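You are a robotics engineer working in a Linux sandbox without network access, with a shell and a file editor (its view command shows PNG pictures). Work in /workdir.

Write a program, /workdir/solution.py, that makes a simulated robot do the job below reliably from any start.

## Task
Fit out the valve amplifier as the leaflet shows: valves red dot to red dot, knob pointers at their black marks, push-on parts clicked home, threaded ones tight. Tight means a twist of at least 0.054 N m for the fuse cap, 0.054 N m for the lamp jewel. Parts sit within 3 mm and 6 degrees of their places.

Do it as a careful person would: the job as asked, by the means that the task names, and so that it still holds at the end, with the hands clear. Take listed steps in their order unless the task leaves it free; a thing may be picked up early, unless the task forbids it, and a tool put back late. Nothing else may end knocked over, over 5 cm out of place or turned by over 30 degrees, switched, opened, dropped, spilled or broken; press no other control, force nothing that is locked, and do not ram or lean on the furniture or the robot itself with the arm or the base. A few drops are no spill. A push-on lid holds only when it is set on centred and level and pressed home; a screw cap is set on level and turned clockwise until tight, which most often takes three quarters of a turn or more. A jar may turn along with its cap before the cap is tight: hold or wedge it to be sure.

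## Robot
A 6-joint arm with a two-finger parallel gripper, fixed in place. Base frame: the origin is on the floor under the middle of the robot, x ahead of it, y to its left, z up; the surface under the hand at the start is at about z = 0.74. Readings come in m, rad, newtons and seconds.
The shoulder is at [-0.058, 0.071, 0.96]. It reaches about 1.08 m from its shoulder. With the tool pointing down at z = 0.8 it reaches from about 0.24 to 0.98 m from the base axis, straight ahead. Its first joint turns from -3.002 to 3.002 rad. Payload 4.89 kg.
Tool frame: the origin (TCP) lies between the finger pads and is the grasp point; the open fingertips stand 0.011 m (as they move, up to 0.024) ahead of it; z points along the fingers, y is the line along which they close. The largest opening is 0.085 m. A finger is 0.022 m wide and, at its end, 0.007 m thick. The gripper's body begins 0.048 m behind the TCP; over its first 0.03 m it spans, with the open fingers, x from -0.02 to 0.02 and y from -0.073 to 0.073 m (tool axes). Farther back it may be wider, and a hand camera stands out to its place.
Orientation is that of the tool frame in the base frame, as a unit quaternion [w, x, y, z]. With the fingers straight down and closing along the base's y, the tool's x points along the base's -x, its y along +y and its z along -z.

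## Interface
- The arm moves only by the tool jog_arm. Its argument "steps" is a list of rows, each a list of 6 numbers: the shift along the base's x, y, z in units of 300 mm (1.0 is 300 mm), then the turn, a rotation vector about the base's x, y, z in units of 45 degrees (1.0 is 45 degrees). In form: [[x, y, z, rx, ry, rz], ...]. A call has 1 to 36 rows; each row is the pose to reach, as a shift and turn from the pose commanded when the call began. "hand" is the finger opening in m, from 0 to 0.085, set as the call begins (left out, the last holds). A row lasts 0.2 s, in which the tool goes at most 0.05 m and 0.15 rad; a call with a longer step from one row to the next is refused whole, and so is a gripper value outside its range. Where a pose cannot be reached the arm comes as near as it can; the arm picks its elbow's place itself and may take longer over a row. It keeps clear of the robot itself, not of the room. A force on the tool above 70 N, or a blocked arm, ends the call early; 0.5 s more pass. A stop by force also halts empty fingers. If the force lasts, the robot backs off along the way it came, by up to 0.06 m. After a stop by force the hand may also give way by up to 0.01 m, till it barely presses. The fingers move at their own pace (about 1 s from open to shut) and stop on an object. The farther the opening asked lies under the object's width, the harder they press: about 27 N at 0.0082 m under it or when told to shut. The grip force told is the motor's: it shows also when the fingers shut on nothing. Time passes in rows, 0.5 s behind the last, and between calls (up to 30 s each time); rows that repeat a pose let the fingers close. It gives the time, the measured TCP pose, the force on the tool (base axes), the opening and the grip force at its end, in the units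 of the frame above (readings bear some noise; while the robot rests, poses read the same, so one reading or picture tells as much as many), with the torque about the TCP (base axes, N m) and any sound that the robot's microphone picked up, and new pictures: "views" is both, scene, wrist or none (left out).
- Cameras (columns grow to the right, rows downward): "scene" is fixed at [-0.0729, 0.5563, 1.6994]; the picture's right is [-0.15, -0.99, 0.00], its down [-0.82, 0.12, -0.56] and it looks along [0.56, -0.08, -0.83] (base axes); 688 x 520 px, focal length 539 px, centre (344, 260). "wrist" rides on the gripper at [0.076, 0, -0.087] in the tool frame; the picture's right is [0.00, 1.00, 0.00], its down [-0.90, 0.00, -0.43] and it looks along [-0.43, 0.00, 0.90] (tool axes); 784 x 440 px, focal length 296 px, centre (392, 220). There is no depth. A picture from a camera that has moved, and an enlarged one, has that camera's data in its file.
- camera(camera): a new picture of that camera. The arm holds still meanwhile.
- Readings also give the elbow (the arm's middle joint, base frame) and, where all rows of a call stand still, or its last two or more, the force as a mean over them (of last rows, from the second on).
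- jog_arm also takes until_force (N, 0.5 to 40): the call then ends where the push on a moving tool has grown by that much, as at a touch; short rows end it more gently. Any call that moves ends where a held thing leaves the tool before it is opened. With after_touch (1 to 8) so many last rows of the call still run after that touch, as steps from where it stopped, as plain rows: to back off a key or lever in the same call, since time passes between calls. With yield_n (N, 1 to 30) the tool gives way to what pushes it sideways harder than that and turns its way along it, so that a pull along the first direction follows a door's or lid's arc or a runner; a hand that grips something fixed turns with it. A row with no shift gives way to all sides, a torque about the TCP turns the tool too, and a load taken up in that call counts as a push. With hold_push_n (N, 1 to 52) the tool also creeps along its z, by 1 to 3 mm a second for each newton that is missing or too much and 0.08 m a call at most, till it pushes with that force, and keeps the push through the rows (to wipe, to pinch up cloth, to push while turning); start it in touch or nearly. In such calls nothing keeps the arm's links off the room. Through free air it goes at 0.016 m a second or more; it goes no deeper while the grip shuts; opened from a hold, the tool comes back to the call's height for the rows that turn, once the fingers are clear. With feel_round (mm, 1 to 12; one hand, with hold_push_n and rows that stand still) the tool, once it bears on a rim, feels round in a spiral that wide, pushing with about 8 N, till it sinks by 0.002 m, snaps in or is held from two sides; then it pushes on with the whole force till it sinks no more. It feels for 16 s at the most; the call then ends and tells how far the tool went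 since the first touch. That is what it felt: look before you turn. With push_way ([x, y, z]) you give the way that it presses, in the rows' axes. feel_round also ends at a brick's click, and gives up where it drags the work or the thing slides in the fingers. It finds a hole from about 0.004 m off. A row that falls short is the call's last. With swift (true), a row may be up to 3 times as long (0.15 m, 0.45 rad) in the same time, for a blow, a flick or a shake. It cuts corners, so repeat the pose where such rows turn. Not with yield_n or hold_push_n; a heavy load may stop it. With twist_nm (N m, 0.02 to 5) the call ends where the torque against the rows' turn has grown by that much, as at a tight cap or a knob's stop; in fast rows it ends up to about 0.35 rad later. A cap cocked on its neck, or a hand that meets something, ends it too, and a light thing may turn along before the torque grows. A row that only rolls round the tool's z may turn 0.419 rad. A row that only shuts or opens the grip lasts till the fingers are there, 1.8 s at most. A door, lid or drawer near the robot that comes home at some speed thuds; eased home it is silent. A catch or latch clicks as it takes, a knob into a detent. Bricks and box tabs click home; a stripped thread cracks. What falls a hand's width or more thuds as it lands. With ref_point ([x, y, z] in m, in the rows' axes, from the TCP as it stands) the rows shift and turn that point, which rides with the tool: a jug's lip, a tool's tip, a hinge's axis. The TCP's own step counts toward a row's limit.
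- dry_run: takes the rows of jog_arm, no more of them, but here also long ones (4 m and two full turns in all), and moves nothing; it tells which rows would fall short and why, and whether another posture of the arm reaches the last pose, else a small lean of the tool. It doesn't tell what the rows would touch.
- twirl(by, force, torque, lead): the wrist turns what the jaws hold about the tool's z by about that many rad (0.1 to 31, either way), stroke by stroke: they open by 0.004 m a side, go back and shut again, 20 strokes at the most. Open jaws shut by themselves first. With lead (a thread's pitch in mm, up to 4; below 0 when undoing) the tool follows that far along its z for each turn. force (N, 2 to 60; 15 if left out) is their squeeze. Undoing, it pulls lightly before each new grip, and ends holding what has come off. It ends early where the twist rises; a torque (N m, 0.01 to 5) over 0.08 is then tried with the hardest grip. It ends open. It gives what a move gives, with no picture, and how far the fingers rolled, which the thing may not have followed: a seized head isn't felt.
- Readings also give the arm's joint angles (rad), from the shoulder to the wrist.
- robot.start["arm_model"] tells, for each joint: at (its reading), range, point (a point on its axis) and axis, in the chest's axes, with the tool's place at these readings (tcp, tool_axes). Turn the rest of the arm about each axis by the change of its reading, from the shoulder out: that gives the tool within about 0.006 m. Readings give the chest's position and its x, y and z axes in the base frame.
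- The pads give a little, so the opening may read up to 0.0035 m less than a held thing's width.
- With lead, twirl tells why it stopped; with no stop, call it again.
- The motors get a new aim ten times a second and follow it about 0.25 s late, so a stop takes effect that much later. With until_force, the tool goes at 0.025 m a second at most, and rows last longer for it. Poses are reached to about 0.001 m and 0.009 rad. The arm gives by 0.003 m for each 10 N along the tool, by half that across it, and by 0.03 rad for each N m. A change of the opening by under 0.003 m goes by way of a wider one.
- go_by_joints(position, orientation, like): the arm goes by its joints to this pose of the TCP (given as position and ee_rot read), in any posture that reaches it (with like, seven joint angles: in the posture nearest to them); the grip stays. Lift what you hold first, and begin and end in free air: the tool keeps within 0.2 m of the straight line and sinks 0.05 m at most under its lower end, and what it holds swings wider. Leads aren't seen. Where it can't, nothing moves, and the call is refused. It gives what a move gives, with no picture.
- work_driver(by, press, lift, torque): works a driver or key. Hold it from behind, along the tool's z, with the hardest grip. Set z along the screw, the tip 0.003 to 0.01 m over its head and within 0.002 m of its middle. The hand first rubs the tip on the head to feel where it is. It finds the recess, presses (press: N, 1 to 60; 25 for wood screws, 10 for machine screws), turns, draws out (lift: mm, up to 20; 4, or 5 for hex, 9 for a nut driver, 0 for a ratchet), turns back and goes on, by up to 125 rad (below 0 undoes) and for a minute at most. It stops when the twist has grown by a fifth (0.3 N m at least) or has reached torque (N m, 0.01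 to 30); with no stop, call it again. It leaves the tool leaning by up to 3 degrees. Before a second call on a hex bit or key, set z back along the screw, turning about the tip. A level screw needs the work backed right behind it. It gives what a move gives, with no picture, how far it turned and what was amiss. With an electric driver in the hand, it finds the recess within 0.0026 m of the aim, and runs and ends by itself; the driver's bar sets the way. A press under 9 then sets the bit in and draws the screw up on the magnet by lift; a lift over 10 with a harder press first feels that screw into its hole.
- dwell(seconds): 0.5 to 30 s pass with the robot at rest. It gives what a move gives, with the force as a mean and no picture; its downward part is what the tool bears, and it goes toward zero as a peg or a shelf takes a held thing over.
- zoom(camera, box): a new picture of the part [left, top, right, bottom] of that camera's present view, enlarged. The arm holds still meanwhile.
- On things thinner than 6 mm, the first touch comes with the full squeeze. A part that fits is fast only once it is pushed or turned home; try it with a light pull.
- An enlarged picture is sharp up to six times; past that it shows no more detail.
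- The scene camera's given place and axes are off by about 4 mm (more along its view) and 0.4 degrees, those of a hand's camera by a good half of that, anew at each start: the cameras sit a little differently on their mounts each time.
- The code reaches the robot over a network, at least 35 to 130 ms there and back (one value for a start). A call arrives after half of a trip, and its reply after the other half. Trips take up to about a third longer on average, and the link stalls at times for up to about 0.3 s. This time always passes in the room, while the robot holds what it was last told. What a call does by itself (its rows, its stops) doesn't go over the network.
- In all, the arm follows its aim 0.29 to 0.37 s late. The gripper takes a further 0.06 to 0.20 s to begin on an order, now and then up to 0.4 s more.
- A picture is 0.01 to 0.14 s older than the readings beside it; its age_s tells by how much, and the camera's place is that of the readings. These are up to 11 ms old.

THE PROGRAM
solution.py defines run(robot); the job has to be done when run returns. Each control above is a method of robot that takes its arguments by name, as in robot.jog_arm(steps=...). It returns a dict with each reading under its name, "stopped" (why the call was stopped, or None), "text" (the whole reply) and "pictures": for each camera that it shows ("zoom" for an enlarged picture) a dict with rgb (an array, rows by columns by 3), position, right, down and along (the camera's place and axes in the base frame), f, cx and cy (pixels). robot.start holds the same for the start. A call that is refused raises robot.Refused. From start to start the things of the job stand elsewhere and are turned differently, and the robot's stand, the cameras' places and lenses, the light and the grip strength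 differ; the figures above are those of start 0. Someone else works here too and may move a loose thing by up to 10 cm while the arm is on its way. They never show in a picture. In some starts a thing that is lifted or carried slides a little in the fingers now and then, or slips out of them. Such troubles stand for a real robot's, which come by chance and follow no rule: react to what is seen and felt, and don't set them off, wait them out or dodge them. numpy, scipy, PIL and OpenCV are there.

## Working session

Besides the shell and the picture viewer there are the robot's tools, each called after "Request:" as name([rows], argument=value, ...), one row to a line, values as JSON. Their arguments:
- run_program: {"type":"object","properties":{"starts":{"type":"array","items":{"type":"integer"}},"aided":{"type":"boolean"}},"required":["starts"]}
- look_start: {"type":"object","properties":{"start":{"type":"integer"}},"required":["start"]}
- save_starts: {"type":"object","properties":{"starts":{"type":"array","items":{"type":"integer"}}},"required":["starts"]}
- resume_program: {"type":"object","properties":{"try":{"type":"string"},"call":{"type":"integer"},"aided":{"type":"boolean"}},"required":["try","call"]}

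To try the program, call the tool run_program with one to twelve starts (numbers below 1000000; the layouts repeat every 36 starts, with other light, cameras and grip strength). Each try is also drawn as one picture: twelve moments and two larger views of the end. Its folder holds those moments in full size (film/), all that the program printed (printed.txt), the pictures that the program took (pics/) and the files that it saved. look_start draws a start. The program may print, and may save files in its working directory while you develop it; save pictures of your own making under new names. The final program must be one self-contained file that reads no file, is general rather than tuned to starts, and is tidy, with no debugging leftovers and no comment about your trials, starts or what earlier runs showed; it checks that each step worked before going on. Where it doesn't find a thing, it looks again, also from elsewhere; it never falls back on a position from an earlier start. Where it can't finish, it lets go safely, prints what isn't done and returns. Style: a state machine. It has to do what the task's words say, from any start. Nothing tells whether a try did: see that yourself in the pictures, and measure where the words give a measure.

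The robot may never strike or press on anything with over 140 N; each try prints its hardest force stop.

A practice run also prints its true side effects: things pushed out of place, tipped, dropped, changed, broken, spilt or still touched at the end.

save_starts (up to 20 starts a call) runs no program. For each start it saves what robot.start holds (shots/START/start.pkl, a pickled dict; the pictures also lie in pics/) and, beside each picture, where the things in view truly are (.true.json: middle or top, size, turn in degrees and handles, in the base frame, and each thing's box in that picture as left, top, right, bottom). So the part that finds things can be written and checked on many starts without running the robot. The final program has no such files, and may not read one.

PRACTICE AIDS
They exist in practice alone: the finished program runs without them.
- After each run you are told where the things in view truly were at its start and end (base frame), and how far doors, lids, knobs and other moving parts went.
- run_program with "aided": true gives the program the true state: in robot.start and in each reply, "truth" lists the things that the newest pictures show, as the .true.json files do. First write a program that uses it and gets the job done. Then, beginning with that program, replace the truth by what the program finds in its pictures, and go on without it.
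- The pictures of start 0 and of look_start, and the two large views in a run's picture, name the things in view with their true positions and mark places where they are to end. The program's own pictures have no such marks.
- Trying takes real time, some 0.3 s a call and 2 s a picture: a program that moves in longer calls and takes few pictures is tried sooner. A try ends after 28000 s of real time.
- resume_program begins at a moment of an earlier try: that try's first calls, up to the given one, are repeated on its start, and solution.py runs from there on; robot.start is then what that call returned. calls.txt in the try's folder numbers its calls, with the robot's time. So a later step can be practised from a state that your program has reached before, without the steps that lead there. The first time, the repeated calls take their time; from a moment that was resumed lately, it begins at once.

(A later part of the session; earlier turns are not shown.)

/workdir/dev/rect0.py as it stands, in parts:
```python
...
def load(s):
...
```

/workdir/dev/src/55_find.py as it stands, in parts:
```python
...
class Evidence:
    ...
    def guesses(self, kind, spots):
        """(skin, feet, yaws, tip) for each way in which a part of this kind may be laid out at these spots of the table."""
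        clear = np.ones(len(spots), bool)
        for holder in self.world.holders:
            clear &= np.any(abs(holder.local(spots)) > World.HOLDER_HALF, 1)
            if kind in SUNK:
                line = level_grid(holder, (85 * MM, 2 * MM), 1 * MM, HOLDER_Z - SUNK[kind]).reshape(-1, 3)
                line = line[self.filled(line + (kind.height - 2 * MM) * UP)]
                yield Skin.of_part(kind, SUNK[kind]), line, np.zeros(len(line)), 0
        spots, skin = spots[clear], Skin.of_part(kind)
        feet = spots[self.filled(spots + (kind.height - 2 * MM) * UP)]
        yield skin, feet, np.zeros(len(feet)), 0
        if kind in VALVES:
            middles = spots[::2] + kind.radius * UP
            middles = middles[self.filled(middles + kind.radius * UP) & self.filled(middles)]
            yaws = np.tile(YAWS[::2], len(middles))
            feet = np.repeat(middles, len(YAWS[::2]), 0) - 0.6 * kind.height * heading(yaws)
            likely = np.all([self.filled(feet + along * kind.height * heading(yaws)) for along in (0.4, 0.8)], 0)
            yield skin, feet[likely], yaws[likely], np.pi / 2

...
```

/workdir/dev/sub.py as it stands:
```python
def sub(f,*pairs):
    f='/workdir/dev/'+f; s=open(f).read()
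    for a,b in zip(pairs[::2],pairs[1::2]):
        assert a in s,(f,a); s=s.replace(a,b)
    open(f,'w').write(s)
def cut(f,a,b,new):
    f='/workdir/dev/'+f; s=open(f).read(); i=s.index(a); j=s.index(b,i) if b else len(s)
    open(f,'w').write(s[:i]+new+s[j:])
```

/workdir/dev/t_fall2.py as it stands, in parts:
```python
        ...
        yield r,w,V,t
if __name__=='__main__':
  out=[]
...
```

```bash
cd /workdir/dev; python3 - <<'E'
from sub import *
sub('src/55_find.py','"""(skin, feet, yaws, tip) for each way in which a part of this kind may be laid out at these spots of the table."""','"""(skin, feet, yaws, tip) for each way in which a part of this kind may be laid out at these spots."""')
E
cat expH0.py; for f in ../runs/036_*/log.txt; do echo $f; grep "RELEASE" $f | cut -c1-130; done
```

```text
_overview = Eyes.overview
def overview(s, a):
    s.robot.tag = 'overview'; _overview(s, a); s.robot.tag = 'calib'
Eyes.overview = overview
../runs/036_start1/log.txt
RELEASE 0 0.7854 (0, 84.0, [0.381, -0.426, 0.791]) [0.3817, -0.4256, 0.7913]
RELEASE 1 0.7854 (0, 84.0, [0.382, -0.426, 0.791]) [0.3821, -0.4259, 0.7914]
RELEASE 0 0.7854 (0, 84.0, [0.381, -0.425, 0.791]) [0.3815, -0.4253, 0.7912]
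RELEASE 1 0.7854 (0, 84.0, [0.382, -0.426, 0.791]) [0.3817, -0.4257, 0.7912]
RELEASE 0 0.7854 (0, 84.0, [0.382, -0.425, 0.791]) [0.3822, -0.4251, 0.7915]
RELEASE 1 0.7854 (0, 84.0, [0.382, -0.426, 0.791]) [0.3817, -0.4254, 0.7916]
RELEASE 0 0.7854 (0, 84.0, [0.382, -0.426, 0.791]) [0.3819, -0.4254, 0.7915]
RELEASE 1 0.7854 (0, 84.0, [0.382, -0.426, 0.791]) [0.3821, -0.4252, 0.7912]
RELEASE 0 0.7854 (0, 84.0, [0.382, -0.426, 0.791]) [0.3819, -0.4256, 0.7912]
RELEASE 1 0.7854 (0, 84.0, [0.382, -0.426, 0.791]) [0.3819, -0.4253, 0.7917]
RELEASE 0 0.7854 (0, 84.0, [0.382, -0.426, 0.791]) [0.3823, -0.4253, 0.7916]
RELEASE 1 0.7854 (0, 84.0, [0.382, -0.426, 0.791]) [0.3818, -0.4254, 0.7916]
../runs/036_start10/log.txt
RELEASE 0 0.9599 (0, 34.0, [0.495, -0.167, 0.791]) [0.4952, -0.1677, 0.7907]
RELEASE 1 0.9599 (0, 34.0, [0.495, -0.167, 0.791]) [0.495, -0.168, 0.7908]
RELEASE 0 0.9599 (0, 26.0, [0.494, -0.168, 0.791]) [0.4949, -0.1681, 0.7914]
RELEASE 1 0.9599 (0, 26.0, [0.494, -0.167, 0.791]) [0.4949, -0.1683, 0.7914]
RELEASE 0 0.9599 (0, 26.0, [0.494, -0.167, 0.791]) [0.495, -0.1677, 0.7915]
RELEASE 1 0.9599 (0, 26.0, [0.495, -0.167, 0.791]) [0.4949, -0.1681, 0.7917]
RELEASE 0 0.9599 (0, 26.0, [0.494, -0.167, 0.791]) [0.4949, -0.1678, 0.7917]
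RELEASE 1 0.9599 (25, 26.0, [0.482, -0.148, 0.787]) [0.495, -0.1671, 0.7918]
RELEASE 0 0.7854 (0, -125.0, [0.509, -0.154, 0.791]) [0.5096, -0.1529, 0.7912]
RELEASE 1 0.7854 (0, -125.0, [0.509, -0.154, 0.791]) [0.5096, -0.1526, 0.7914]
RELEASE 0 0.7854 (12, -127.0, [0.514, -0.163, 0.791]) [0.5099, -0.1529, 0.7914]
RELEASE 1 0.7854 (180, -47.0, [0.495, -0.168, 0.791]) [0.4951, -0.1675, 0.7892]
../runs/036_start13/log.txt
RELEASE 0 0.7854 (0, -171.0, [-0.246, 0.518, 0.791]) [-0.2463, 0.5185, 0.7914]
RELEASE 1 0.7854 (0, -171.0, [-0.247, 0.518, 0.791]) [-0.2467, 0.518, 0.7914]
RELEASE 0 0.7854 (0, -171.0, [-0.247, 0.519, 0.791]) [-0.2467, 0.5188, 0.7916]
RELEASE 1 0.7854 (0, -171.0, [-0.247, 0.519, 0.791]) [-0.2463, 0.5188, 0.7917]
RELEASE 0 0.7854 (0, -171.0, [-0.247, 0.519, 0.791]) [-0.2466, 0.5181, 0.7918]
RELEASE 1 0.7854 (0, -171.0, [-0.247, 0.518, 0.791]) [-0.2465, 0.5178, 0.7917]
RELEASE 0 0.7854 (0, -171.0, [-0.247, 0.519, 0.791]) [-0.246, 0.5187, 0.7919]
RELEASE 1 0.7854 (0, -171.0, [-0.247, 0.519, 0.791]) [-0.2456, 0.5191, 0.7921]
RELEASE 0 0.7854 (0, -171.0, [-0.247, 0.519, 0.791]) [-0.2464, 0.5191, 0.7922]
RELEASE 1 0.7854 (0, -171.0, [-0.247, 0.519, 0.791]) [-0.2465, 0.5185, 0.7923]
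RELEASE 0 0.7854 (0, -171.0, [-0.246, 0.519, 0.791]) [-0.2462, 0.5182, 0.7924]
RELEASE 1 0.7854 (0, -171.0, [-0.246, 0.519, 0.791]) [-0.2458, 0.5182, 0.7925]
../runs/036_start2/log.txt
../runs/036_start25/log.txt
RELEASE 0 0.9599 (0, 33.0, [0.566, -0.351, 0.791]) [0.5663, -0.3513, 0.7915]
RELEASE 1 0.9599 (27, 35.0, [0.553, -0.333, 0.787]) [0.5662, -0.3515, 0.7927]
RELEASE 0 0.7854 (180, 34.0, [0.567, -0.353, 0.791]) [0.5665, -0.3528, 0.7891]
../runs/036_start26/log.txt
../runs/036_start295/log.txt
RELEASE 0 0.7854 (0, 0.0, [0.565, 0.043, 0.791]) [0.565, 0.0433, 0.7913]
RELEASE 1 0.7854 (0, 0.0, [0.565, 0.044, 0.791]) [0.5648, 0.0437, 0.7916]
RELEASE 0 0.7854 (0, 0.0, [0.565, 0.044, 0.791]) [0.5652, 0.0439, 0.7916]
RELEASE 1 0.7854 (0, 0.0, [0.566, 0.044, 0.791]) [0.5653, 0.0438, 0.7916]
RELEASE 0 0.7854 (0, 1.0, [0.566, 0.044, 0.791]) [0.5654, 0.0436, 0.7918]
RELEASE 1 0.7854 (0, 1.0, [0.565, 0.043, 0.791]) [0.5648, 0.0437, 0.7919]
RELEASE 0 0.7854 (0, 1.0, [0.566, 0.043, 0.791]) [0.5654, 0.0437, 0.7921]
RELEASE 1 0.7854 (90, -87.0, [0.597, 0.051, 0.756]) [0.5646, 0.0438, 0.7919]
RELEASE 0 -0.7854 (180, -150.0, [0.565, 0.063, 0.791]) [0.565, 0.0634, 0.7885]
../runs/036_start3/log.txt
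RELEASE 0 0.7854 (0, 85.0, [0.722, -0.225, 0.791]) [0.7214, -0.2251, 0.7915]
RELEASE 1 0.7854 (0, 85.0, [0.722, -0.225, 0.791]) [0.7215, -0.225, 0.7917]
RELEASE 0 0.7854 (0, 85.0, [0.722, -0.226, 0.791]) [0.7211, -0.2251, 0.792]
RELEASE 1 0.7854 (0, 85.0, [0.722, -0.225, 0.791]) [0.7214, -0.2245, 0.7922]
RELEASE 0 0.7854 (17, 82.0, [0.708, -0.221, 0.79]) [0.7215, -0.2248, 0.7924]
RELEASE 1 1.0821 (180, 59.0, [0.609, -0.054, 0.791]) [0.6094, -0.0547, 0.7891]
../runs/036_start46/log.txt
RELEASE 0 0.9599 (26, -9.0, [0.197, -0.558, 0.787]) [0.1931, -0.5789, 0.7916]
RELEASE 1 0.9599 (0, 179.0, [0.194, -0.58, 0.791]) [0.1935, -0.5798, 0.7838]
RELEASE 0 0.9599 (0, 179.0, [0.193, -0.581, 0.791]) [0.1924, -0.5803, 0.7838]
RELEASE 1 0.9599 (0, 179.0, [0.193, -0.581, 0.791]) [0.1928, -0.5809, 0.7838]
RELEASE 0 0.9599 (0, 179.0, [0.193, -0.58, 0.791]) [0.193, -0.5796, 0.7834]
RELEASE 1 0.9599 (0, 179.0, [0.194, -0.58, 0.791]) [0.1933, -0.5809, 0.7836]
RELEASE 0 0.9599 (0, 179.0, [0.193, -0.58, 0.791]) [0.1927, -0.58, 0.7837]
RELEASE 1 0.9599 (0, 179.0, [0.192, -0.58, 0.791]) [0.1924, -0.5806, 0.7835]
RELEASE 0 0.9599 (0, 179.0, [0.193, -0.58, 0.791]) [0.1932, -0.5798, 0.7837]
RELEASE 1 0.9599 (90, 180.0, [0.194, -0.648, 0.756]) [0.1937, -0.58, 0.7837]
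RELEASE 0 -0.7854 (180, -116.0, [0.193, -0.579, 0.791]) [0.1931, -0.5794, 0.7887]
../runs/036_start776/log.txt
RELEASE 0 0.7854 (86, 48.0, [0.398, -0.717, 0.759]) [0.3518, -0.6765, 0.7909]
RELEASE 1 0.7854 (26, 73.0, [0.332, -0.667, 0.787]) [0.352, -0.6768, 0.7908]
RELEASE 0 1.0821 (180, 153.0, [0.394, -0.549, 0.791]) [0.394, -0.5489, 0.7888]
```

```bash
cd /workdir/dev; python3 clean.py; cp ../solution.py solution_037_clean.py; rm -rf src_037; cp -r src src_037; timeout 200 python3 plan_test.py 7 20 2>&1 | tail -5; ls ../runs | sed 's/.*start//' | sort -n | uniq | tail -3
```

```text
1889 lines
once: []
7 4s smv:16 smv:stand vas:16 rev:stand (glf) pok:stage pok:-32
20 3s smv:8 vas:8 vas:8 rev:FLAT rev:stand (glf) (laj) pok:-24 pok:stage pok:-8 pok:-8
790
791
812
```

Request:
run_program(starts=[834,838,843,845,853,835,836,861,833,840,844,849], aided=false)

```text
start 834: the program ran to its end; ended at 1123 s after 507 calls; force stops 0; side effects: none; picture: runs/037_start834/film.png
truly, at the start (base frame, m): amplifier chassis middle [0.577, 0.456, 0.805], turned -52.0 degrees; small valve middle [0.299, 0.658, 0.766], turned 68.0 degrees; valve shield middle [0.169, 0.61, 0.769], turned -161.0 degrees; small valve middle [0.353, 0.63, 0.779], turned -85.0 degrees; valve shield middle [0.332, 0.818, 0.769], turned 122.0 degrees; small valve middle [0.472, 0.689, 0.766], turned 152.0 degrees; valve shield middle [0.384, 0.762, 0.769], turned -30.0 degrees; output valve middle [0.752, 0.259, 0.788], turned -75.0 degrees; output valve middle [0.845, 0.488, 0.782], turned 37.0 degrees; rectifier valve middle [0.625, 0.161, 0.756], turned 71.0 degrees; pointer knob middle [0.753, 0.151, 0.748], turned 22.0 degrees; pointer knob middle [0.879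, 0.199, 0.748], turned -48.0 degrees; pointer knob middle [0.939, 0.36, 0.748], turned -132.0 degrees; fuse cap middle [0.864, 0.073, 0.751], turned 63.0 degrees; lamp jewel middle [0.394, 0.391, 0.749], turned 8.0 degrees
truly, at the end (base frame, m): amplifier chassis middle [0.577, 0.456, 0.805], turned -52.0 degrees; small valve middle [0.539, 0.49, 0.826], turned -51.0 degrees; valve shield middle [0.54, 0.49, 0.831], turned 178.0 degrees; small valve middle [0.506, 0.533, 0.826], turned -53.0 degrees; valve shield middle [0.506, 0.533, 0.831], turned 130.0 degrees; small valve middle [0.472, 0.577, 0.826], turned -52.0 degrees; valve shield middle [0.472, 0.577, 0.831], turned 46.0 degrees; output valve middle [0.583, 0.435, 0.841], turned -52.0 degrees; output valve middle [0.623, 0.384, 0.841], turned -54.0 degrees; rectifier valve middle [0.663, 0.333, 0.85], turned -51.0 degrees; pointer knob middle [0.443, 0.519, 0.809], turned -52.0 degrees; pointer knob middle [0.511, 0.432, 0.809], turned -52.0 degrees; pointer knob middle [0.477, 0.475, 0.809], turned -52.0 degrees; fuse cap middle [0.57, 0.355, 0.823], turned 161.0 degrees; lamp jewel middle [0.616, 0.296, 0.812], turned 75.0 degrees; leaflet middle [0.554, 0.827, 0.873], turned -43.0 degrees

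start 838: the program ran to its end; ended at 986 s after 475 calls; force stops 0; side effects: none; picture: runs/037_start838/film.png
truly, at the start (base frame, m): amplifier chassis middle [0.541, -0.374, 0.805], turned -143.0 degrees; small valve middle [0.611, -0.053, 0.779], turned -104.0 degrees; valve shield middle [0.834, -0.16, 0.769], turned 38.0 degrees; small valve middle [0.69, -0.115, 0.779], turned 14.0 degrees; valve shield middle [0.732, -0.011, 0.769], turned -128.0 degrees; small valve middle [0.73, -0.191, 0.766], turned -26.0 degrees; valve shield middle [0.806, -0.009, 0.769], turned -131.0 degrees; output valve middle [0.387, -0.587, 0.788], turned -164.0 degrees; output valve middle [0.432, -0.63, 0.788], turned -89.0 degrees; rectifier valve middle [0.206, -0.434, 0.756], turned -27.0 degrees; pointer knob middle [0.292, -0.614, 0.748], turned -81.0 degrees; pointer knob middle [0.187, -0.684, 0.748], turned -49.0 degrees; pointer knob middle [0.409, -0.726, 0.748], turned 0.0 degrees; fuse cap middle [0.282, -0.486, 0.751], turned 44.0 degrees; lamp jewel middle [0.423, -0.265, 0.749], turned 147.0 degrees; valve holder middle [0.387, -0.587, 0.753], turned -134.0 degrees
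truly, at the end (base frame, m): amplifier chassis middle [0.541, -0.374, 0.805], turned -143.0 degrees; small valve middle [0.576, -0.337, 0.826], turned -143.0 degrees; valve shield middle [0.664, -0.271, 0.831], turned -35.0 degrees; small valve middle [0.62, -0.304, 0.826], turned -143.0 degrees; valve shield middle [0.62, -0.304, 0.831], turned -141.0 degrees; small valve middle [0.664, -0.271, 0.826], turned -143.0 degrees; valve shield middle [0.576, -0.337, 0.831], turned 86.0 degrees; output valve middle [0.521, -0.38, 0.841], turned -143.0 degrees; output valve middle [0.469, -0.419, 0.841], turned -143.0 degrees; rectifier valve middle [0.417, -0.458, 0.85], turned -143.0 degrees; pointer knob middle [0.607, -0.242, 0.809], turned -143.0 degrees; pointer knob middle [0.519, -0.308, 0.809], turned -143.0 degrees; pointer knob middle [0.563, -0.275, 0.809], turned -143.0 degrees; fuse cap middle [0.44, -0.365, 0.823], turned -39.0 degrees; lamp jewel middle [0.381, -0.41, 0.812], turned 84.0 degrees; valve holder middle [0.387, -0.587, 0.753], turned -134.0 degrees

start 843: the program ran to its end; ended at 1075 s after 481 calls; force stops 0; side effects: none; picture: runs/037_start843/film.png
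truly, at the start (base frame, m): amplifier chassis middle [0.695, -0.391, 0.805], turned -175.0 degrees; small valve middle [0.446, -0.083, 0.766], turned -138.0 degrees; valve shield middle [0.504, 0.075, 0.769], turned -18.0 degrees; small valve middle [0.537, 0.002, 0.766], turned -89.0 degrees; valve shield middle [0.525, -0.215, 0.769], turned -131.0 degrees; small valve middle [0.687, -0.048, 0.766], turned 47.0 degrees; valve shield middle [0.671, 0.121, 0.769], turned 48.0 degrees; output valve middle [0.581, -0.585, 0.788], turned -125.0 degrees; output valve middle [0.642, -0.59, 0.788], turned -50.0 degrees; rectifier valve middle [0.437, -0.668, 0.756], turned -155.0 degrees; pointer knob middle [0.553, -0.73, 0.748], turned -101.0 degrees; pointer knob middle [0.67, -0.723, 0.748], turned -127.0 degrees; fuse cap middle [0.738, -0.713, 0.751], turned -131.0 degrees; lamp jewel middle [0.552, -0.671, 0.749], turned -17.0 degrees; leaflet middle [0.834, -0.034, 0.873], turned -90.0 degrees; valve holder middle [0.532, -0.118, 0.753], turned -82.0 degrees
truly, at the end (base frame, m): amplifier chassis middle [0.695, -0.391, 0.805], turned -175.0 degrees; small valve middle [0.744, -0.379, 0.826], turned -175.0 degrees; valve shield middle [0.745, -0.379, 0.831], turned -73.0 degrees; small valve middle [0.799, -0.374, 0.826], turned -175.0 degrees; valve shield middle [0.854, -0.369, 0.831], turned -67.0 degrees; small valve middle [0.854, -0.369, 0.826], turned -176.0 degrees; valve shield middle [0.799, -0.374, 0.831], turned -6.0 degrees; output valve middle [0.61, -0.391, 0.841], turned -174.0 degrees; output valve middle [0.675, -0.385, 0.841], turned -175.0 degrees; rectifier valve middle [0.545, -0.396, 0.85], turned -175.0 degrees; pointer knob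 middle [0.821, -0.314, 0.809], turned -175.0 degrees; pointer knob middle [0.712, -0.323, 0.809], turned -175.0 degrees; pointer knob middle [0.766, -0.319, 0.809], turned -175.0 degrees; fuse cap middle [0.615, -0.33, 0.823], turned -170.0 degrees; lamp jewel middle [0.54, -0.337, 0.812], turned -83.0 degrees; valve holder middle [0.581, -0.585, 0.753], turned -95.0 degrees

start 845: the program ran to its end; ended at 1129 s after 513 calls; force stops 0; side effects: none; picture: runs/037_start845/film.png
truly, at the start (base frame, m): amplifier chassis middle [0.852, -0.047, 0.805], turned -87.0 degrees; small valve middle [0.66, 0.269, 0.766], turned 58.0 degrees; valve shield middle [0.666, 0.168, 0.769], turned -116.0 degrees; small valve middle [0.779, 0.291, 0.766], turned 179.0 degrees; valve shield middle [0.906, 0.356, 0.769], turned 34.0 degrees; small valve middle [0.844, 0.266, 0.766], turned 36.0 degrees; valve shield middle [0.75, 0.413, 0.769], turned -133.0 degrees; output valve middle [0.815, -0.299, 0.788], turned -120.0 degrees; output valve middle [0.877, -0.299, 0.788], turned -45.0 degrees; rectifier valve middle [0.66, -0.333, 0.756], turned 39.0 degrees; pointer knob middle [0.625, -0.418, 0.748], turned 3.0 degrees; pointer knob middle [0.819, -0.42, 0.748], turned 129.0 degrees; pointer knob middle [0.978, -0.435, 0.748], turned 84.0 degrees; fuse cap middle [0.661, -0.084, 0.751], turned -178.0 degrees; lamp jewel middle [0.733, -0.368, 0.749], turned 108.0 degrees; valve holder middle [0.815, -0.299, 0.753], turned -90.0 degrees
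truly, at the end (base frame, m): amplifier chassis middle [0.852, -0.047, 0.805], turned -87.0 degrees; small valve middle [0.842, 0.003, 0.826], turned -86.0 degrees; valve shield middle [0.836, 0.112, 0.831], turned 177.0 degrees; small valve middle [0.838, 0.057, 0.826], turned -86.0 degrees; valve shield middle [0.839, 0.057, 0.831], turned 87.0 degrees; small valve middle [0.836, 0.112, 0.826], turned -88.0 degrees; valve shield middle [0.841, 0.002, 0.831], turned -53.0 degrees; output valve middle [0.848, -0.133, 0.841], turned -86.0 degrees; output valve middle [0.845, -0.068, 0.841], turned -87.0 degrees; rectifier valve middle [0.852, -0.198, 0.85], turned -88.0 degrees; pointer knob middle [0.782, 0.026, 0.809], turned -87.0 degrees; pointer knob middle [0.779, 0.081, 0.809], turned -87.0 degrees; pointer knob middle [0.785, -0.029, 0.809], turned -87.0 degrees; fuse cap middle [0.788, -0.126, 0.823], turned -165.0 degrees; lamp jewel middle [0.792, -0.201, 0.812], turned 150.0 degrees; valve holder middle [0.815, -0.299, 0.753], turned -90.0 degrees

start 853: the program ran to its end; ended at 1168 s after 519 calls; force stops 0; side effects: none; picture: runs/037_start853/film.png
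truly, at the start (base frame, m): amplifier chassis middle [0.73, -0.074, 0.805], turned -90.0 degrees; small valve middle [0.64, 0.249, 0.766], turned 158.0 degrees; valve shield middle [0.552, 0.216, 0.769], turned -153.0 degrees; small valve middle [0.758, 0.247, 0.766], turned 62.0 degrees; valve shield middle [0.709, 0.27, 0.769], turned -32.0 degrees; small valve middle [0.828, 0.289, 0.766], turned 121.0 degrees; valve shield middle [0.765, 0.389, 0.769], turned -22.0 degrees; output valve middle [0.754, -0.394, 0.788], turned -102.0 degrees; output valve middle [0.813, -0.375, 0.788], turned -27.0 degrees; rectifier valve middle [0.574, -0.331, 0.756], turned 134.0 degrees; pointer knob middle [0.529, -0.521, 0.748], turned -159.0 degrees; pointer knob middle [0.812, -0.531, 0.748], turned 142.0 degrees; pointer knob middle [0.755, -0.55, 0.748], turned 137.0 degrees; fuse cap middle [0.581, -0.125, 0.751], turned 122.0 degrees; lamp jewel middle [0.881, -0.298, 0.749], turned -96.0 degrees
truly, at the end (base frame, m): amplifier chassis middle [0.73, -0.074, 0.805], turned -90.0 degrees; small valve middle [0.722, 0.031, 0.826], turned -91.0 degrees; valve shield middle [0.722, 0.031, 0.831], turned 67.0 degrees; small valve middle [0.722, 0.085, 0.826], turned -93.0 degrees; valve shield middle [0.722, 0.086, 0.831], turned 178.0 degrees; small valve middle [0.722, -0.024, 0.826], turned -90.0 degrees; valve shield middle [0.722, -0.024, 0.831], turned -110.0 degrees; output valve middle [0.722, -0.159, 0.841], turned -90.0 degrees; output valve middle [0.722, -0.094, 0.841], turned -90.0 degrees; rectifier valve middle [0.722, -0.224, 0.85], turned -90.0 degrees; pointer knob middle [0.664, 0.058, 0.809], turned -90.0 degrees; pointer knob middle [0.664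, 0.003, 0.809], turned -90.0 degrees; pointer knob middle [0.664, -0.052, 0.809], turned -89.0 degrees; fuse cap middle [0.662, -0.149, 0.823], turned 92.0 degrees; lamp jewel middle [0.662, -0.224, 0.812], turned -138.0 degrees; valve holder middle [0.725, 0.188, 0.753], turned -87.0 degrees

start 835: the program ran to its end; ended at 1164 s after 509 calls; force stops 0; side effects: none; picture: runs/037_start835/film.png
truly, at the start (base frame, m): amplifier chassis middle [0.844, -0.047, 0.805], turned 169.0 degrees; glass fuse middle [0.767, 0.3, 0.76], turned -101.0 degrees; small valve middle [0.677, 0.206, 0.766], turned 164.0 degrees; valve shield middle [0.653, 0.403, 0.769], turned -13.0 degrees; small valve middle [0.703, 0.356, 0.766], turned 48.0 degrees; valve shield middle [0.544, 0.297, 0.769], turned 131.0 degrees; small valve middle [0.741, 0.228, 0.75], turned -11.0 degrees; valve shield middle [0.773, 0.396, 0.769], turned 27.0 degrees; output valve middle [0.727, -0.25, 0.788], turned -123.0 degrees; output valve middle [0.79, -0.302, 0.782], turned -162.0 degrees; rectifier valve middle [0.557, -0.286, 0.756], turned -100.0 degrees; pointer knob middle [0.685, -0.337, 0.748], turned -99.0 degrees; pointer knob middle [0.769, -0.363, 0.748], turned 178.0 degrees; pointer knob middle [0.689, -0.417, 0.748], turned -132.0 degrees; fuse cap middle [0.542, -0.197, 0.751], turned -179.0 degrees; lamp jewel middle [0.549, -0.38, 0.749], turned -107.0 degrees
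truly, at the end (base frame, m): amplifier chassis middle [0.844, -0.047, 0.805], turned 169.0 degrees; small valve middle [1.003, -0.07, 0.826], turned 168.0 degrees; valve shield middle [0.895, -0.049, 0.831], turned -44.0 degrees; small valve middle [0.949, -0.06, 0.827], turned 169.0 degrees; valve shield middle [0.949, -0.06, 0.831], turned 70.0 degrees; small valve middle [0.895, -0.049, 0.826], turned 169.0 degrees; valve shield middle [1.003, -0.07, 0.831], turned 46.0 degrees; output valve middle [0.826, -0.036, 0.841], turned 169.0 degrees; output valve middle [0.762, -0.023, 0.841], turned 169.0 degrees; rectifier valve middle [0.699, -0.011, 0.85], turned 169.0 degrees; pointer knob middle [0.933, 0.003, 0.809], turned 169.0 degrees; pointer knob middle [0.987, -0.008, 0.809], turned 169.0 degrees; pointer knob middle [0.879, 0.013, 0.809], turned 169.0 degrees; fuse cap middle [0.784, 0.034, 0.823], turned 45.0 degrees; lamp jewel middle [0.71, 0.048, 0.812], turned 122.0 degrees; valve holder middle [0.727, -0.25, 0.753], turned -93.0 degrees

start 836: the program ran to its end; ended at 1056 s after 489 calls; force stops 0; side effects: none; picture: runs/037_start836/film.png
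truly, at the start (base frame, m): amplifier chassis middle [0.853, -0.196, 0.805], turned -95.0 degrees; small valve middle [0.708, -0.024, 0.766], turned -101.0 degrees; valve shield middle [0.651, 0.163, 0.769], turned 15.0 degrees; small valve middle [0.819, 0.101, 0.779], turned -131.0 degrees; valve shield middle [0.668, 0.097, 0.769], turned 93.0 degrees; small valve middle [0.89, 0.06, 0.766], turned 135.0 degrees; valve shield middle [0.704, 0.177, 0.769], turned 56.0 degrees; output valve middle [0.766, -0.548, 0.782], turned 64.0 degrees; output valve middle [0.958, -0.52, 0.782], turned 123.0 degrees; rectifier valve middle [0.763, -0.456, 0.797], turned -73.0 degrees; pointer knob middle [0.639, -0.496, 0.748], turned 104.0 degrees; pointer knob middle [0.707, -0.621, 0.748], turned 46.0 degrees; pointer knob middle [0.864, -0.568, 0.748], turned -52.0 degrees; fuse cap middle [0.63, -0.299, 0.751], turned -88.0 degrees; lamp jewel middle [0.636, -0.584, 0.749], turned -28.0 degrees; valve holder middle [0.839, 0.101, 0.753], turned -91.0 degrees
truly, at the end (base frame, m): amplifier chassis middle [0.853, -0.196, 0.805], turned -95.0 degrees; small valve middle [0.855, -0.091, 0.826], turned -95.0 degrees; valve shield middle [0.85, -0.146, 0.831], turned -40.0 degrees; small valve middle [0.85, -0.145, 0.826], turned -95.0 degrees; valve shield middle [0.86, -0.036, 0.831], turned -42.0 degrees; small valve middle [0.86, -0.036, 0.826], turned -95.0 degrees; valve shield middle [0.855, -0.091, 0.831], turned 71.0 degrees; output valve middle [0.837, -0.28, 0.841], turned -95.0 degrees; output valve middle [0.843, -0.215, 0.841], turned -97.0 degrees; rectifier valve middle [0.831, -0.345, 0.85], turned -95.0 degrees; pointer knob middle [0.799, -0.059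, 0.809], turned -95.0 degrees; pointer knob middle [0.789, -0.168, 0.809], turned -95.0 degrees; pointer knob middle [0.794, -0.113, 0.809], turned -95.0 degrees; fuse cap middle [0.778, -0.265, 0.823], turned -113.0 degrees; lamp jewel middle [0.771, -0.339, 0.812], turned -64.0 degrees; valve holder middle [0.825, -0.454, 0.753], turned -88.0 degrees

start 861: the program ran to its end; ended at 1319 s after 621 calls; force stops 0; side effects: none; picture: runs/037_start861/film.png
truly, at the start (base frame, m): amplifier chassis middle [0.727, 0.524, 0.805], turned 40.0 degrees; small valve middle [0.373, 0.64, 0.779], turned -21.0 degrees; valve shield middle [0.543, 0.591, 0.769], turned -136.0 degrees; small valve middle [0.372, 0.743, 0.766], turned 4.0 degrees; valve shield middle [0.549, 0.701, 0.769], turned -135.0 degrees; small valve middle [0.488, 0.859, 0.766], turned -13.0 degrees; valve shield middle [0.3, 0.609, 0.769], turned 112.0 degrees; output valve middle [0.883, 0.345, 0.788], turned -63.0 degrees; output valve middle [0.841, 0.422, 0.782], turned -106.0 degrees; rectifier valve middle [0.849, 0.293, 0.797], turned -18.0 degrees; pointer knob middle [0.737, 0.168, 0.748], turned -3.0 degrees; pointer knob middle [0.915, 0.248, 0.748], turned -124.0 degrees; pointer knob middle [1.032, 0.38, 0.748], turned -170.0 degrees; fuse cap middle [0.895, 0.473, 0.751], turned -24.0 degrees; lamp jewel middle [0.579, 0.329, 0.749], turned -147.0 degrees
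truly, at the end (base frame, m): amplifier chassis middle [0.727, 0.524, 0.805], turned 40.0 degrees; small valve middle [0.609, 0.416, 0.826], turned 41.0 degrees; valve shield middle [0.609, 0.416, 0.831], turned 64.0 degrees; small valve middle [0.651, 0.451, 0.826], turned 41.0 degrees; valve shield middle [0.651, 0.451, 0.831], turned -145.0 degrees; small valve middle [0.694, 0.486, 0.826], turned 40.0 degrees; valve shield middle [0.694, 0.486, 0.831], turned -168.0 degrees; output valve middle [0.798, 0.572, 0.841], turned 40.0 degrees; output valve middle [0.747, 0.531, 0.841], turned 39.0 degrees; rectifier valve middle [0.848, 0.614, 0.85], turned 40.0 degrees; pointer knob middle [0.668, 0.389, 0.809], turned 39.0 degrees; pointer knob middle [0.71, 0.424, 0.809], turned 40.0 degrees; pointer knob middle [0.752, 0.459, 0.809], turned 40.0 degrees; fuse cap middle [0.828, 0.52, 0.823], turned -15.0 degrees; lamp jewel middle [0.886, 0.568, 0.812], turned -66.0 degrees; valve holder middle [0.423, 0.689, 0.753], turned -46.0 degrees

start 833: the program ran to its end; ended at 1097 s after 537 calls; force stops 0; side effects: none; picture: runs/037_start833/film.png
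truly, at the start (base frame, m): amplifier chassis middle [0.694, 0.231, 0.805], turned -135.0 degrees; small valve middle [0.366, 0.323, 0.766], turned -136.0 degrees; valve shield middle [0.436, 0.208, 0.769], turned -164.0 degrees; small valve middle [0.363, 0.484, 0.766], turned 46.0 degrees; valve shield middle [0.347, 0.426, 0.769], turned -10.0 degrees; small valve middle [0.442, 0.461, 0.766], turned -28.0 degrees; valve shield middle [0.271, 0.336, 0.769], turned 165.0 degrees; output valve middle [0.878, 0.128, 0.788], turned -73.0 degrees; output valve middle [0.92, 0.173, 0.788], turned 2.0 degrees; rectifier valve middle [0.836, 0.083, 0.797], turned -28.0 degrees; pointer knob middle [1.02, -0.071, 0.748], turned -101.0 degrees; pointer knob middle [0.78, -0.039, 0.748], turned -80.0 degrees; pointer knob middle [0.993, 0.21, 0.748], turned -101.0 degrees; fuse cap middle [0.85, -0.031, 0.751], turned -30.0 degrees; lamp jewel middle [0.902, 0.045, 0.749], turned 72.0 degrees; valve holder middle [0.453, 0.412, 0.753], turned -40.0 degrees
truly, at the end (base frame, m): amplifier chassis middle [0.694, 0.231, 0.805], turned -135.0 degrees; small valve middle [0.763, 0.311, 0.826], turned -136.0 degrees; valve shield middle [0.802, 0.35, 0.831], turned 71.0 degrees; small valve middle [0.724, 0.272, 0.826], turned -135.0 degrees; valve shield middle [0.763, 0.311, 0.831], turned -85.0 degrees; small valve middle [0.802, 0.35, 0.826], turned -134.0 degrees; valve shield middle [0.724, 0.272, 0.831], turned 40.0 degrees; output valve middle [0.674, 0.223, 0.841], turned -134.0 degrees; output valve middle [0.628, 0.177, 0.841], turned -135.0 degrees; rectifier valve middle [0.582, 0.131, 0.85], turned -134.0 degrees; pointer knob middle [0.663, 0.293,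 0.809], turned -135.0 degrees; pointer knob middle [0.702, 0.332, 0.809], turned -135.0 degrees; pointer knob middle [0.741, 0.371, 0.809], turned -135.0 degrees; fuse cap middle [0.593, 0.226, 0.823], turned -65.0 degrees; lamp jewel middle [0.54, 0.173, 0.812], turned 38.0 degrees; valve holder middle [0.878, 0.128, 0.753], turned -43.0 degrees
Trouble: the pointer knob is not between the fingers

start 840: the program ran to its end; ended at 1060 s after 470 calls; force stops 0; side effects: none; picture: runs/037_start840/film.png
truly, at the start (base frame, m): amplifier chassis middle [0.501, 0.437, 0.805], turned -40.0 degrees; small valve middle [0.237, 0.658, 0.766], turned 66.0 degrees; valve shield middle [0.197, 0.54, 0.769], turned -147.0 degrees; small valve middle [0.286, 0.648, 0.779], turned -87.0 degrees; valve shield middle [0.125, 0.557, 0.769], turned 21.0 degrees; small valve middle [0.371, 0.67, 0.766], turned -166.0 degrees; valve shield middle [0.232, 0.767, 0.769], turned 74.0 degrees; output valve middle [0.682, 0.259, 0.788], turned -75.0 degrees; output valve middle [0.785, 0.414, 0.782], turned 172.0 degrees; rectifier valve middle [0.638, 0.215, 0.797], turned -30.0 degrees; pointer knob middle [0.704, 0.06, 0.748], turned 160.0 degrees; pointer knob middle [0.773, 0.199, 0.748], turned 141.0 degrees; pointer knob middle [0.857, 0.476, 0.748], turned -167.0 degrees; fuse cap middle [0.31, 0.434, 0.751], turned 127.0 degrees; lamp jewel middle [0.853, 0.232, 0.749], turned -49.0 degrees; valve holder middle [0.682, 0.259, 0.753], turned -45.0 degrees
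truly, at the end (base frame, m): amplifier chassis middle [0.501, 0.437, 0.805], turned -41.0 degrees; small valve middle [0.458, 0.463, 0.826], turned -41.0 degrees; valve shield middle [0.374, 0.535, 0.831], turned -138.0 degrees; small valve middle [0.416, 0.499, 0.826], turned -41.0 degrees; valve shield middle [0.416, 0.499, 0.831], turned 40.0 degrees; small valve middle [0.374, 0.534, 0.826], turned -41.0 degrees; valve shield middle [0.458, 0.463, 0.831], turned 33.0 degrees; output valve middle [0.511, 0.418, 0.841], turned -40.0 degrees; output valve middle [0.561, 0.376, 0.841], turned -41.0 degrees; rectifier valve middle [0.61, 0.333, 0.85], turned -40.0 degrees; pointer knob middle [0.442, 0.401, 0.809], turned -40.0 degrees; pointer knob middle [0.358, 0.472, 0.809], turned -41.0 degrees; pointer knob middle [0.4, 0.437, 0.809], turned -41.0 degrees; fuse cap middle [0.514, 0.336, 0.823], turned 136.0 degrees; lamp jewel middle [0.571, 0.288, 0.812], turned 0.0 degrees; leaflet middle [0.454, 0.807, 0.873], turned -46.0 degrees

start 844: the program ran to its end; ended at 1218 s after 566 calls; force stops 0; side effects: none; picture: runs/037_start844/film.png
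truly, at the start (base frame, m): amplifier chassis middle [0.547, -0.431, 0.805], turned 128.0 degrees; small valve middle [0.607, -0.126, 0.766], turned -100.0 degrees; valve shield middle [0.78, -0.322, 0.769], turned -52.0 degrees; small valve middle [0.656, -0.233, 0.766], turned -73.0 degrees; valve shield middle [0.569, -0.212, 0.769], turned 50.0 degrees; small valve middle [0.712, -0.221, 0.766], turned 50.0 degrees; valve shield middle [0.772, -0.054, 0.769], turned 127.0 degrees; output valve middle [0.414, -0.535, 0.788], turned -165.0 degrees; output valve middle [0.442, -0.679, 0.782], turned 140.0 degrees; rectifier valve middle [0.37, -0.492, 0.797], turned -120.0 degrees; pointer knob middle [0.234, -0.567, 0.748], turned 54.0 degrees; pointer knob middle [0.354, -0.604, 0.748], turned -159.0 degrees; pointer knob middle [0.447, -0.782, 0.748], turned -104.0 degrees; fuse cap middle [0.313, -0.404, 0.751], turned -128.0 degrees; lamp jewel middle [0.279, -0.507, 0.749], turned -110.0 degrees
truly, at the end (base frame, m): amplifier chassis middle [0.547, -0.431, 0.805], turned 128.0 degrees; small valve middle [0.585, -0.466, 0.826], turned 129.0 degrees; valve shield middle [0.652, -0.552, 0.831], turned 136.0 degrees; small valve middle [0.652, -0.552, 0.826], turned 128.0 degrees; valve shield middle [0.618, -0.509, 0.831], turned -82.0 degrees; small valve middle [0.618, -0.509, 0.826], turned 128.0 degrees; valve shield middle [0.585, -0.466, 0.831], turned -95.0 degrees; output valve middle [0.541, -0.411, 0.841], turned 128.0 degrees; output valve middle [0.501, -0.359, 0.841], turned 128.0 degrees; rectifier valve middle [0.461, -0.308, 0.85], turned 129.0 degrees; pointer knob middle [0.613, -0.408, 0.809], turned 128.0 degrees; pointer knob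 middle [0.681, -0.495, 0.809], turned 128.0 degrees; pointer knob middle [0.647, -0.451, 0.809], turned 128.0 degrees; fuse cap middle [0.555, -0.33, 0.823], turned 50.0 degrees; lamp jewel middle [0.509, -0.271, 0.812], turned 78.0 degrees; valve holder middle [0.414, -0.535, 0.753], turned -135.0 degrees
Trouble: the fuse cap is not between the fingers

start 849: the program ran to its end; ended at 947 s after 457 calls; force stops 0; side effects: none; picture: runs/037_start849/film.png
truly, at the start (base frame, m): amplifier chassis middle [0.403, -0.483, 0.805], turned -129.0 degrees; small valve middle [0.521, -0.21, 0.766], turned 19.0 degrees; valve shield middle [0.657, -0.143, 0.769], turned -99.0 degrees; small valve middle [0.643, -0.296, 0.766], turned 16.0 degrees; valve shield middle [0.626, -0.226, 0.769], turned 153.0 degrees; small valve middle [0.674, -0.36, 0.766], turned 98.0 degrees; valve shield middle [0.544, -0.136, 0.769], turned 159.0 degrees; output valve middle [0.178, -0.638, 0.788], turned -167.0 degrees; output valve middle [0.404, -0.772, 0.782], turned -41.0 degrees; rectifier valve middle [0.136, -0.592, 0.797], turned -122.0 degrees; pointer knob middle [0.064, -0.549, 0.748], turned -21.0 degrees; pointer knob middle [0.252, -0.839, 0.748], turned -5.0 degrees; pointer knob middle [0.134, -0.906, 0.748], turned 149.0 degrees; fuse cap middle [0.256, -0.366, 0.751], turned -123.0 degrees; lamp jewel middle [0.193, -0.416, 0.749], turned 138.0 degrees; valve holder middle [0.586, -0.299, 0.753], turned -132.0 degrees
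truly, at the end (base frame, m): amplifier chassis middle [0.403, -0.483, 0.805], turned -129.0 degrees; small valve middle [0.498, -0.354, 0.827], turned -129.0 degrees; valve shield middle [0.428, -0.439, 0.831], turned 161.0 degrees; small valve middle [0.463, -0.396, 0.826], turned -132.0 degrees; valve shield middle [0.498, -0.354, 0.831], turned 94.0 degrees; small valve middle [0.428, -0.439, 0.826], turned -129.0 degrees; valve shield middle [0.463, -0.396, 0.831], turned 150.0 degrees; output valve middle [0.384, -0.493, 0.841], turned -128.0 degrees; output valve middle [0.343, -0.544, 0.841], turned -129.0 degrees; rectifier valve middle [0.302, -0.594, 0.85], turned -129.0 degrees; pointer knob middle [0.435, -0.339, 0.809], turned -129.0 degrees; pointer knob middle [0.4, -0.381, 0.809], turned -129.0 degrees; pointer knob middle [0.366, -0.424, 0.809], turned -129.0 degrees; fuse cap middle [0.303, -0.498, 0.823], turned 178.0 degrees; lamp jewel middle [0.255, -0.556, 0.812], turned 128.0 degrees; valve holder middle [0.586, -0.299, 0.753], turned -132.0 degrees
```

View /workdir/runs/037_start833/film.png

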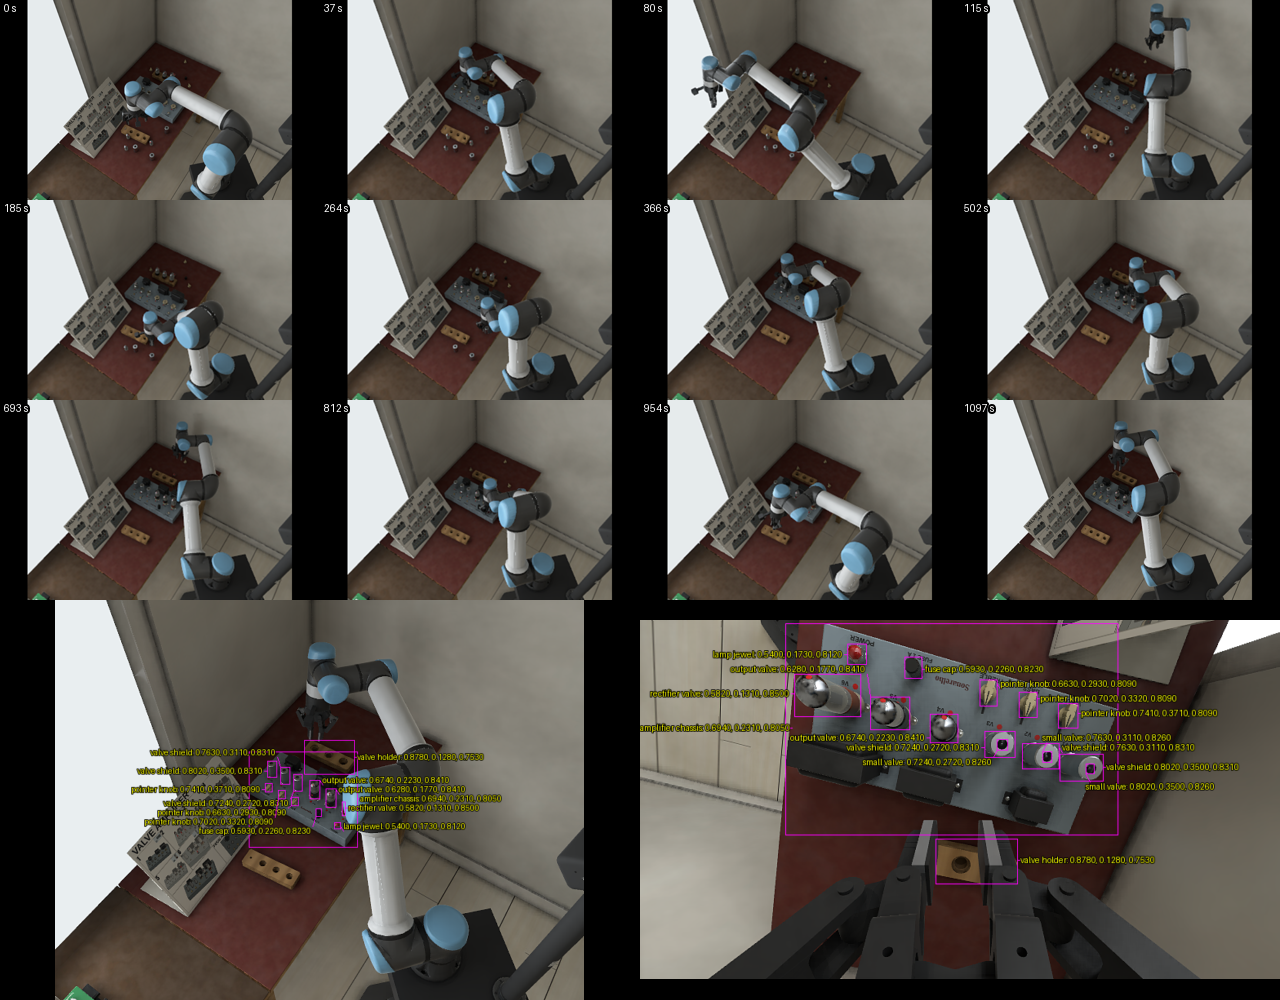

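```bash
cd /workdir
head -c 700 runs/037_start833/calls.txt; echo; for d in runs/037_*; do echo $d $(grep -c . $d/calls.txt) snap $(grep -c snap $d/calls.txt) thud $(grep -c thud $d/calls.txt) left $(grep -c "left the tool" $d/calls.txt) crack $(grep -c crack $d/calls.txt); done
```

```text
1 2.8 s jog_arm
2 4.2 s jog_arm
3 4.2 s camera
4 6.1 s jog_arm
5 6.1 s camera
6 8.6 s jog_arm
7 8.6 s camera
8 11.8 s jog_arm
9 11.9 s zoom
10 16.9 s jog_arm
11 18.6 s jog_arm
12 18.6 s zoom
13 21.1 s jog_arm
14 21.1 s zoom
15 23.4 s jog_arm
16 23.4 s zoom
17 25.7 s jog_arm
18 25.8 s zoom
19 28.0 s jog_arm
20 28.1 s zoom
21 30.1 s jog_arm
22 30.2 s zoom
23 32.3 s jog_arm
24 32.3 s zoom
25 34.4 s jog_arm
26 34.4 s zoom
27 37.0 s jog_arm
28 37.0 s zoom
29 38.9 s jog_arm
30 38.9 s zoom
31 41.6 s jog_arm
32 41.6 s zoom
33 46.5 s jog_arm
34 46.6 s zoom
35 49.4 s jog_arm
36 49.5 s zoom
37 52.3 s jog_arm
38 52.4 s zoom
39 54.9 s jog_arm
40 54.9 s zoom
41 58.4 s jog_arm
42 58.4 s zoom
43 61.7 s jog_
runs/037_start833 537 snap 0 thud 0 left 0 crack 0
runs/037_start834 507 snap 0 thud 0 left 0 crack 0
runs/037_start835 509 snap 0 thud 0 left 0 crack 0
runs/037_start836 489 snap 0 thud 0 left 0 crack 0
runs/037_start838 475 snap 0 thud 0 left 0 crack 0
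runs/037_start840 470 snap 0 thud 0 left 0 crack 0
runs/037_start843 481 snap 0 thud 0 left 0 crack 0
runs/037_start844 566 snap 0 thud 0 left 0 crack 0
runs/037_start845 513 snap 0 thud 0 left 0 crack 0
runs/037_start849 457 snap 0 thud 0 left 0 crack 0
runs/037_start853 519 snap 0 thud 0 left 0 crack 0
runs/037_start861 621 snap 0 thud 0 left 0 crack 0
```

```bash
cd /workdir; ls runs/037_start833/pics | head -6; ls runs/037_start833/pics | wc -l; cat runs/037_start833/pics/$(ls runs/037_start833/pics | grep json | sed -n 20p); python3 - <<'E'
import glob,json,numpy as np
for s in (833,844):
    print(s)
    out=[]
    for f in sorted(glob.glob(f'runs/037_start{s}/pics/*zoom*.json')):
        if 'true' in f: continue
        j=json.load(open(f)); p=j.get('position'); 
        out.append(f"{f.split('/')[-1][:3]}:{p[2]:.2f}" if p else '?')
    print(' '.join(out))
E
```

```text
000_scene.json
000_scene.png
000_wrist.json
000_wrist.png
003_wrist.json
003_wrist.png
252
{"position": [0.8415, -0.1418, 1.1377], "right": [0.7657, -0.6432, -0.0014], "down": [-0.6253, -0.7449, 0.2327], "along": [-0.1508, -0.1773, -0.9725], "f": 542.8, "cx": 347.1, "cy": 403.3, "age_s": 0.041}833
011:1.22 015:0.99 017:1.08 020:0.99 022:1.08 024:0.99 027:1.08 029:0.99 031:1.08 034:1.04 036:1.14 038:1.14 041:1.14 043:1.14 046:1.14 048:1.14 051:1.14 053:1.14 056:1.14 058:1.14 061:1.14 063:1.14 066:1.24 069:1.13 071:1.14 074:1.13 076:1.14 079:1.24 081:1.14 083:1.14 086:1.13 089:1.14 091:1.14 095:1.14 098:0.99 101:0.92 119:1.05 122:1.04 124:0.99 126:0.93 142:1.05 144:1.04 146:0.99 149:0.93 167:1.05 169:1.04 171:1.00 173:0.93 191:1.04 193:1.00 195:0.93 210:1.04 212:1.00 214:0.93 229:1.04 231:1.03 234:0.96 248:1.08 250:1.04 252:1.03 256:0.96 270:1.08 272:1.04 274:1.05 276:0.98 291:1.10 293:1.04 295:0.97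 297:0.93 311:1.04 313:0.96 315:0.91 381:1.04 384:0.96 386:0.90 451:1.04 453:0.95 455:0.88 464:1.04 466:1.14 468:1.14 471:1.14 473:1.14 477:1.14 479:1.13 481:1.14 483:1.13 487:1.14 489:1.14 491:1.14 493:1.14 495:1.14 498:1.14 500:1.23 502:1.13 504:1.14 506:1.14 508:1.14 510:1.14 512:1.14 515:1.23 517:1.14 519:1.14 521:0.95 523:0.90 537:1.02 540:1.04 542:1.04 544:1.04 546:1.04 548:0.95 550:0.91 564:1.02 566:1.04 568:1.04 570:1.04 572:1.04 575:0.95 578:0.88 591:1.01 593:1.15
844
011:1.22 015:0.99 017:1.08 019:0.99 022:1.08 024:0.99 026:1.08 029:0.99 031:1.08 033:1.04 036:1.14 038:1.14 041:1.14 043:1.13 045:1.14 048:1.14 050:1.14 053:1.13 055:1.13 058:1.14 062:1.14 065:1.14 067:1.14 070:1.14 072:1.14 076:1.13 079:1.14 081:1.14 087:1.14 091:1.14 093:1.14 095:1.14 098:1.14 100:1.13 103:0.99 105:0.93 122:1.05 124:1.04 126:0.99 129:0.93 145:1.05 147:1.04 149:0.99 151:0.93 167:1.05 169:1.04 171:0.99 175:0.93 193:1.04 195:1.00 198:0.93 214:1.04 217:1.04 219:1.04 221:1.03 223:1.00 225:0.93 243:1.04 245:1.03 247:0.96 262:1.08 265:1.04 267:1.02 270:0.96 285:1.08 287:1.04 289:1.05 292:0.98 305:1.10 307:1.04 309:0.97 311:0.93 330:1.04 332:0.96 336:0.91 344:1.04 346:1.14 348:1.13 350:1.13 352:1.14 355:1.14 357:1.14 361:1.14 364:1.13 366:1.14 368:1.14 371:1.14 373:1.14 375:1.14 377:1.14 379:1.13 381:1.14 383:1.13 386:1.13 388:1.14 392:1.14 394:1.14 396:1.13 398:1.14 400:0.96 402:0.91 469:1.04 471:0.95 473:0.90 544:1.04 546:0.96 548:0.91 564:1.02 566:1.04 569:0.95 571:0.92 582:0.95 584:0.90 600:1.01 602:1.04 604:0.95 606:0.91 621:1.01 623:1.15
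```

```bash
cd /workdir; cat > dev/fusecheck.py <<'E'
import glob,json,sys,cv2,numpy as np
def tile(f,label,size=200):
    im=cv2.imread(f); h,w=im.shape[:2]; s=size/max(h,w); im=cv2.resize(im,(int(w*s),int(h*s)),interpolation=cv2.INTER_AREA)
    t=np.zeros((size,size,3),np.uint8); t[:im.shape[0],:im.shape[1]]=np.clip(im*1.4,0,255)
    cv2.putText(t,label,(3,12),0,.4,(0,255,255)); return t
def grid(ts,n,name):
    while len(ts)%n: ts.append(np.zeros_like(ts[0]))
    cv2.imwrite(name,np.vstack([np.hstack(ts[i:i+n]) for i in range(0,len(ts),n)]))
def zooms(d): return sorted(glob.glob(d+'/pics/*zoom*.png'))
def num(f): return int(f.split('/')[-1].split('_')[0])
def before_cap(d):
    z=zooms(d); n=[num(f) for f in z]; i=[k for k in range(len(n)-1) if n[k+1]-n[k]>45][0]
    while json.load(open(z[i][:-3]+'json'))['position'][2]<1.02 or json.load(open(z[i][:-3]+'json'))['position'][2]>1.11: i-=1
    return z[i]
if __name__=='__main__':
    grid([tile(before_cap(d),d[-3:],300) for d in sorted(glob.glob(f'runs/{sys.argv[1]}_*'))],4,'view/fuse.png')
E
python3 dev/fusecheck.py 037; python3 - <<'E'
import sys; sys.path.insert(0,'dev')
from fusecheck import *
ts=[]
for s,ns in ((833,(453,455,521,523)),(844,(332,336,400,402))):
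    ts+=[tile([f for f in zooms(f'runs/037_start{s}') if num(f)==n][0],f'{s} {n}') for n in ns]
grid(ts,4,'view/tr.png')
for s,ns in ((833,(455,523)),(844,(336,402))):
    for n in ns: print(s,n,json.load(open([f for f in zooms(f'runs/037_start{s}') if num(f)==n][0][:-3]+'json'))['position'])
E
```

```text
833 455 [0.8904, 0.2294, 0.8824]
833 523 [0.9031, 0.1608, 0.8972]
844 336 [0.2381, -0.4042, 0.9079]
844 402 [0.1666, -0.4364, 0.9068]
```

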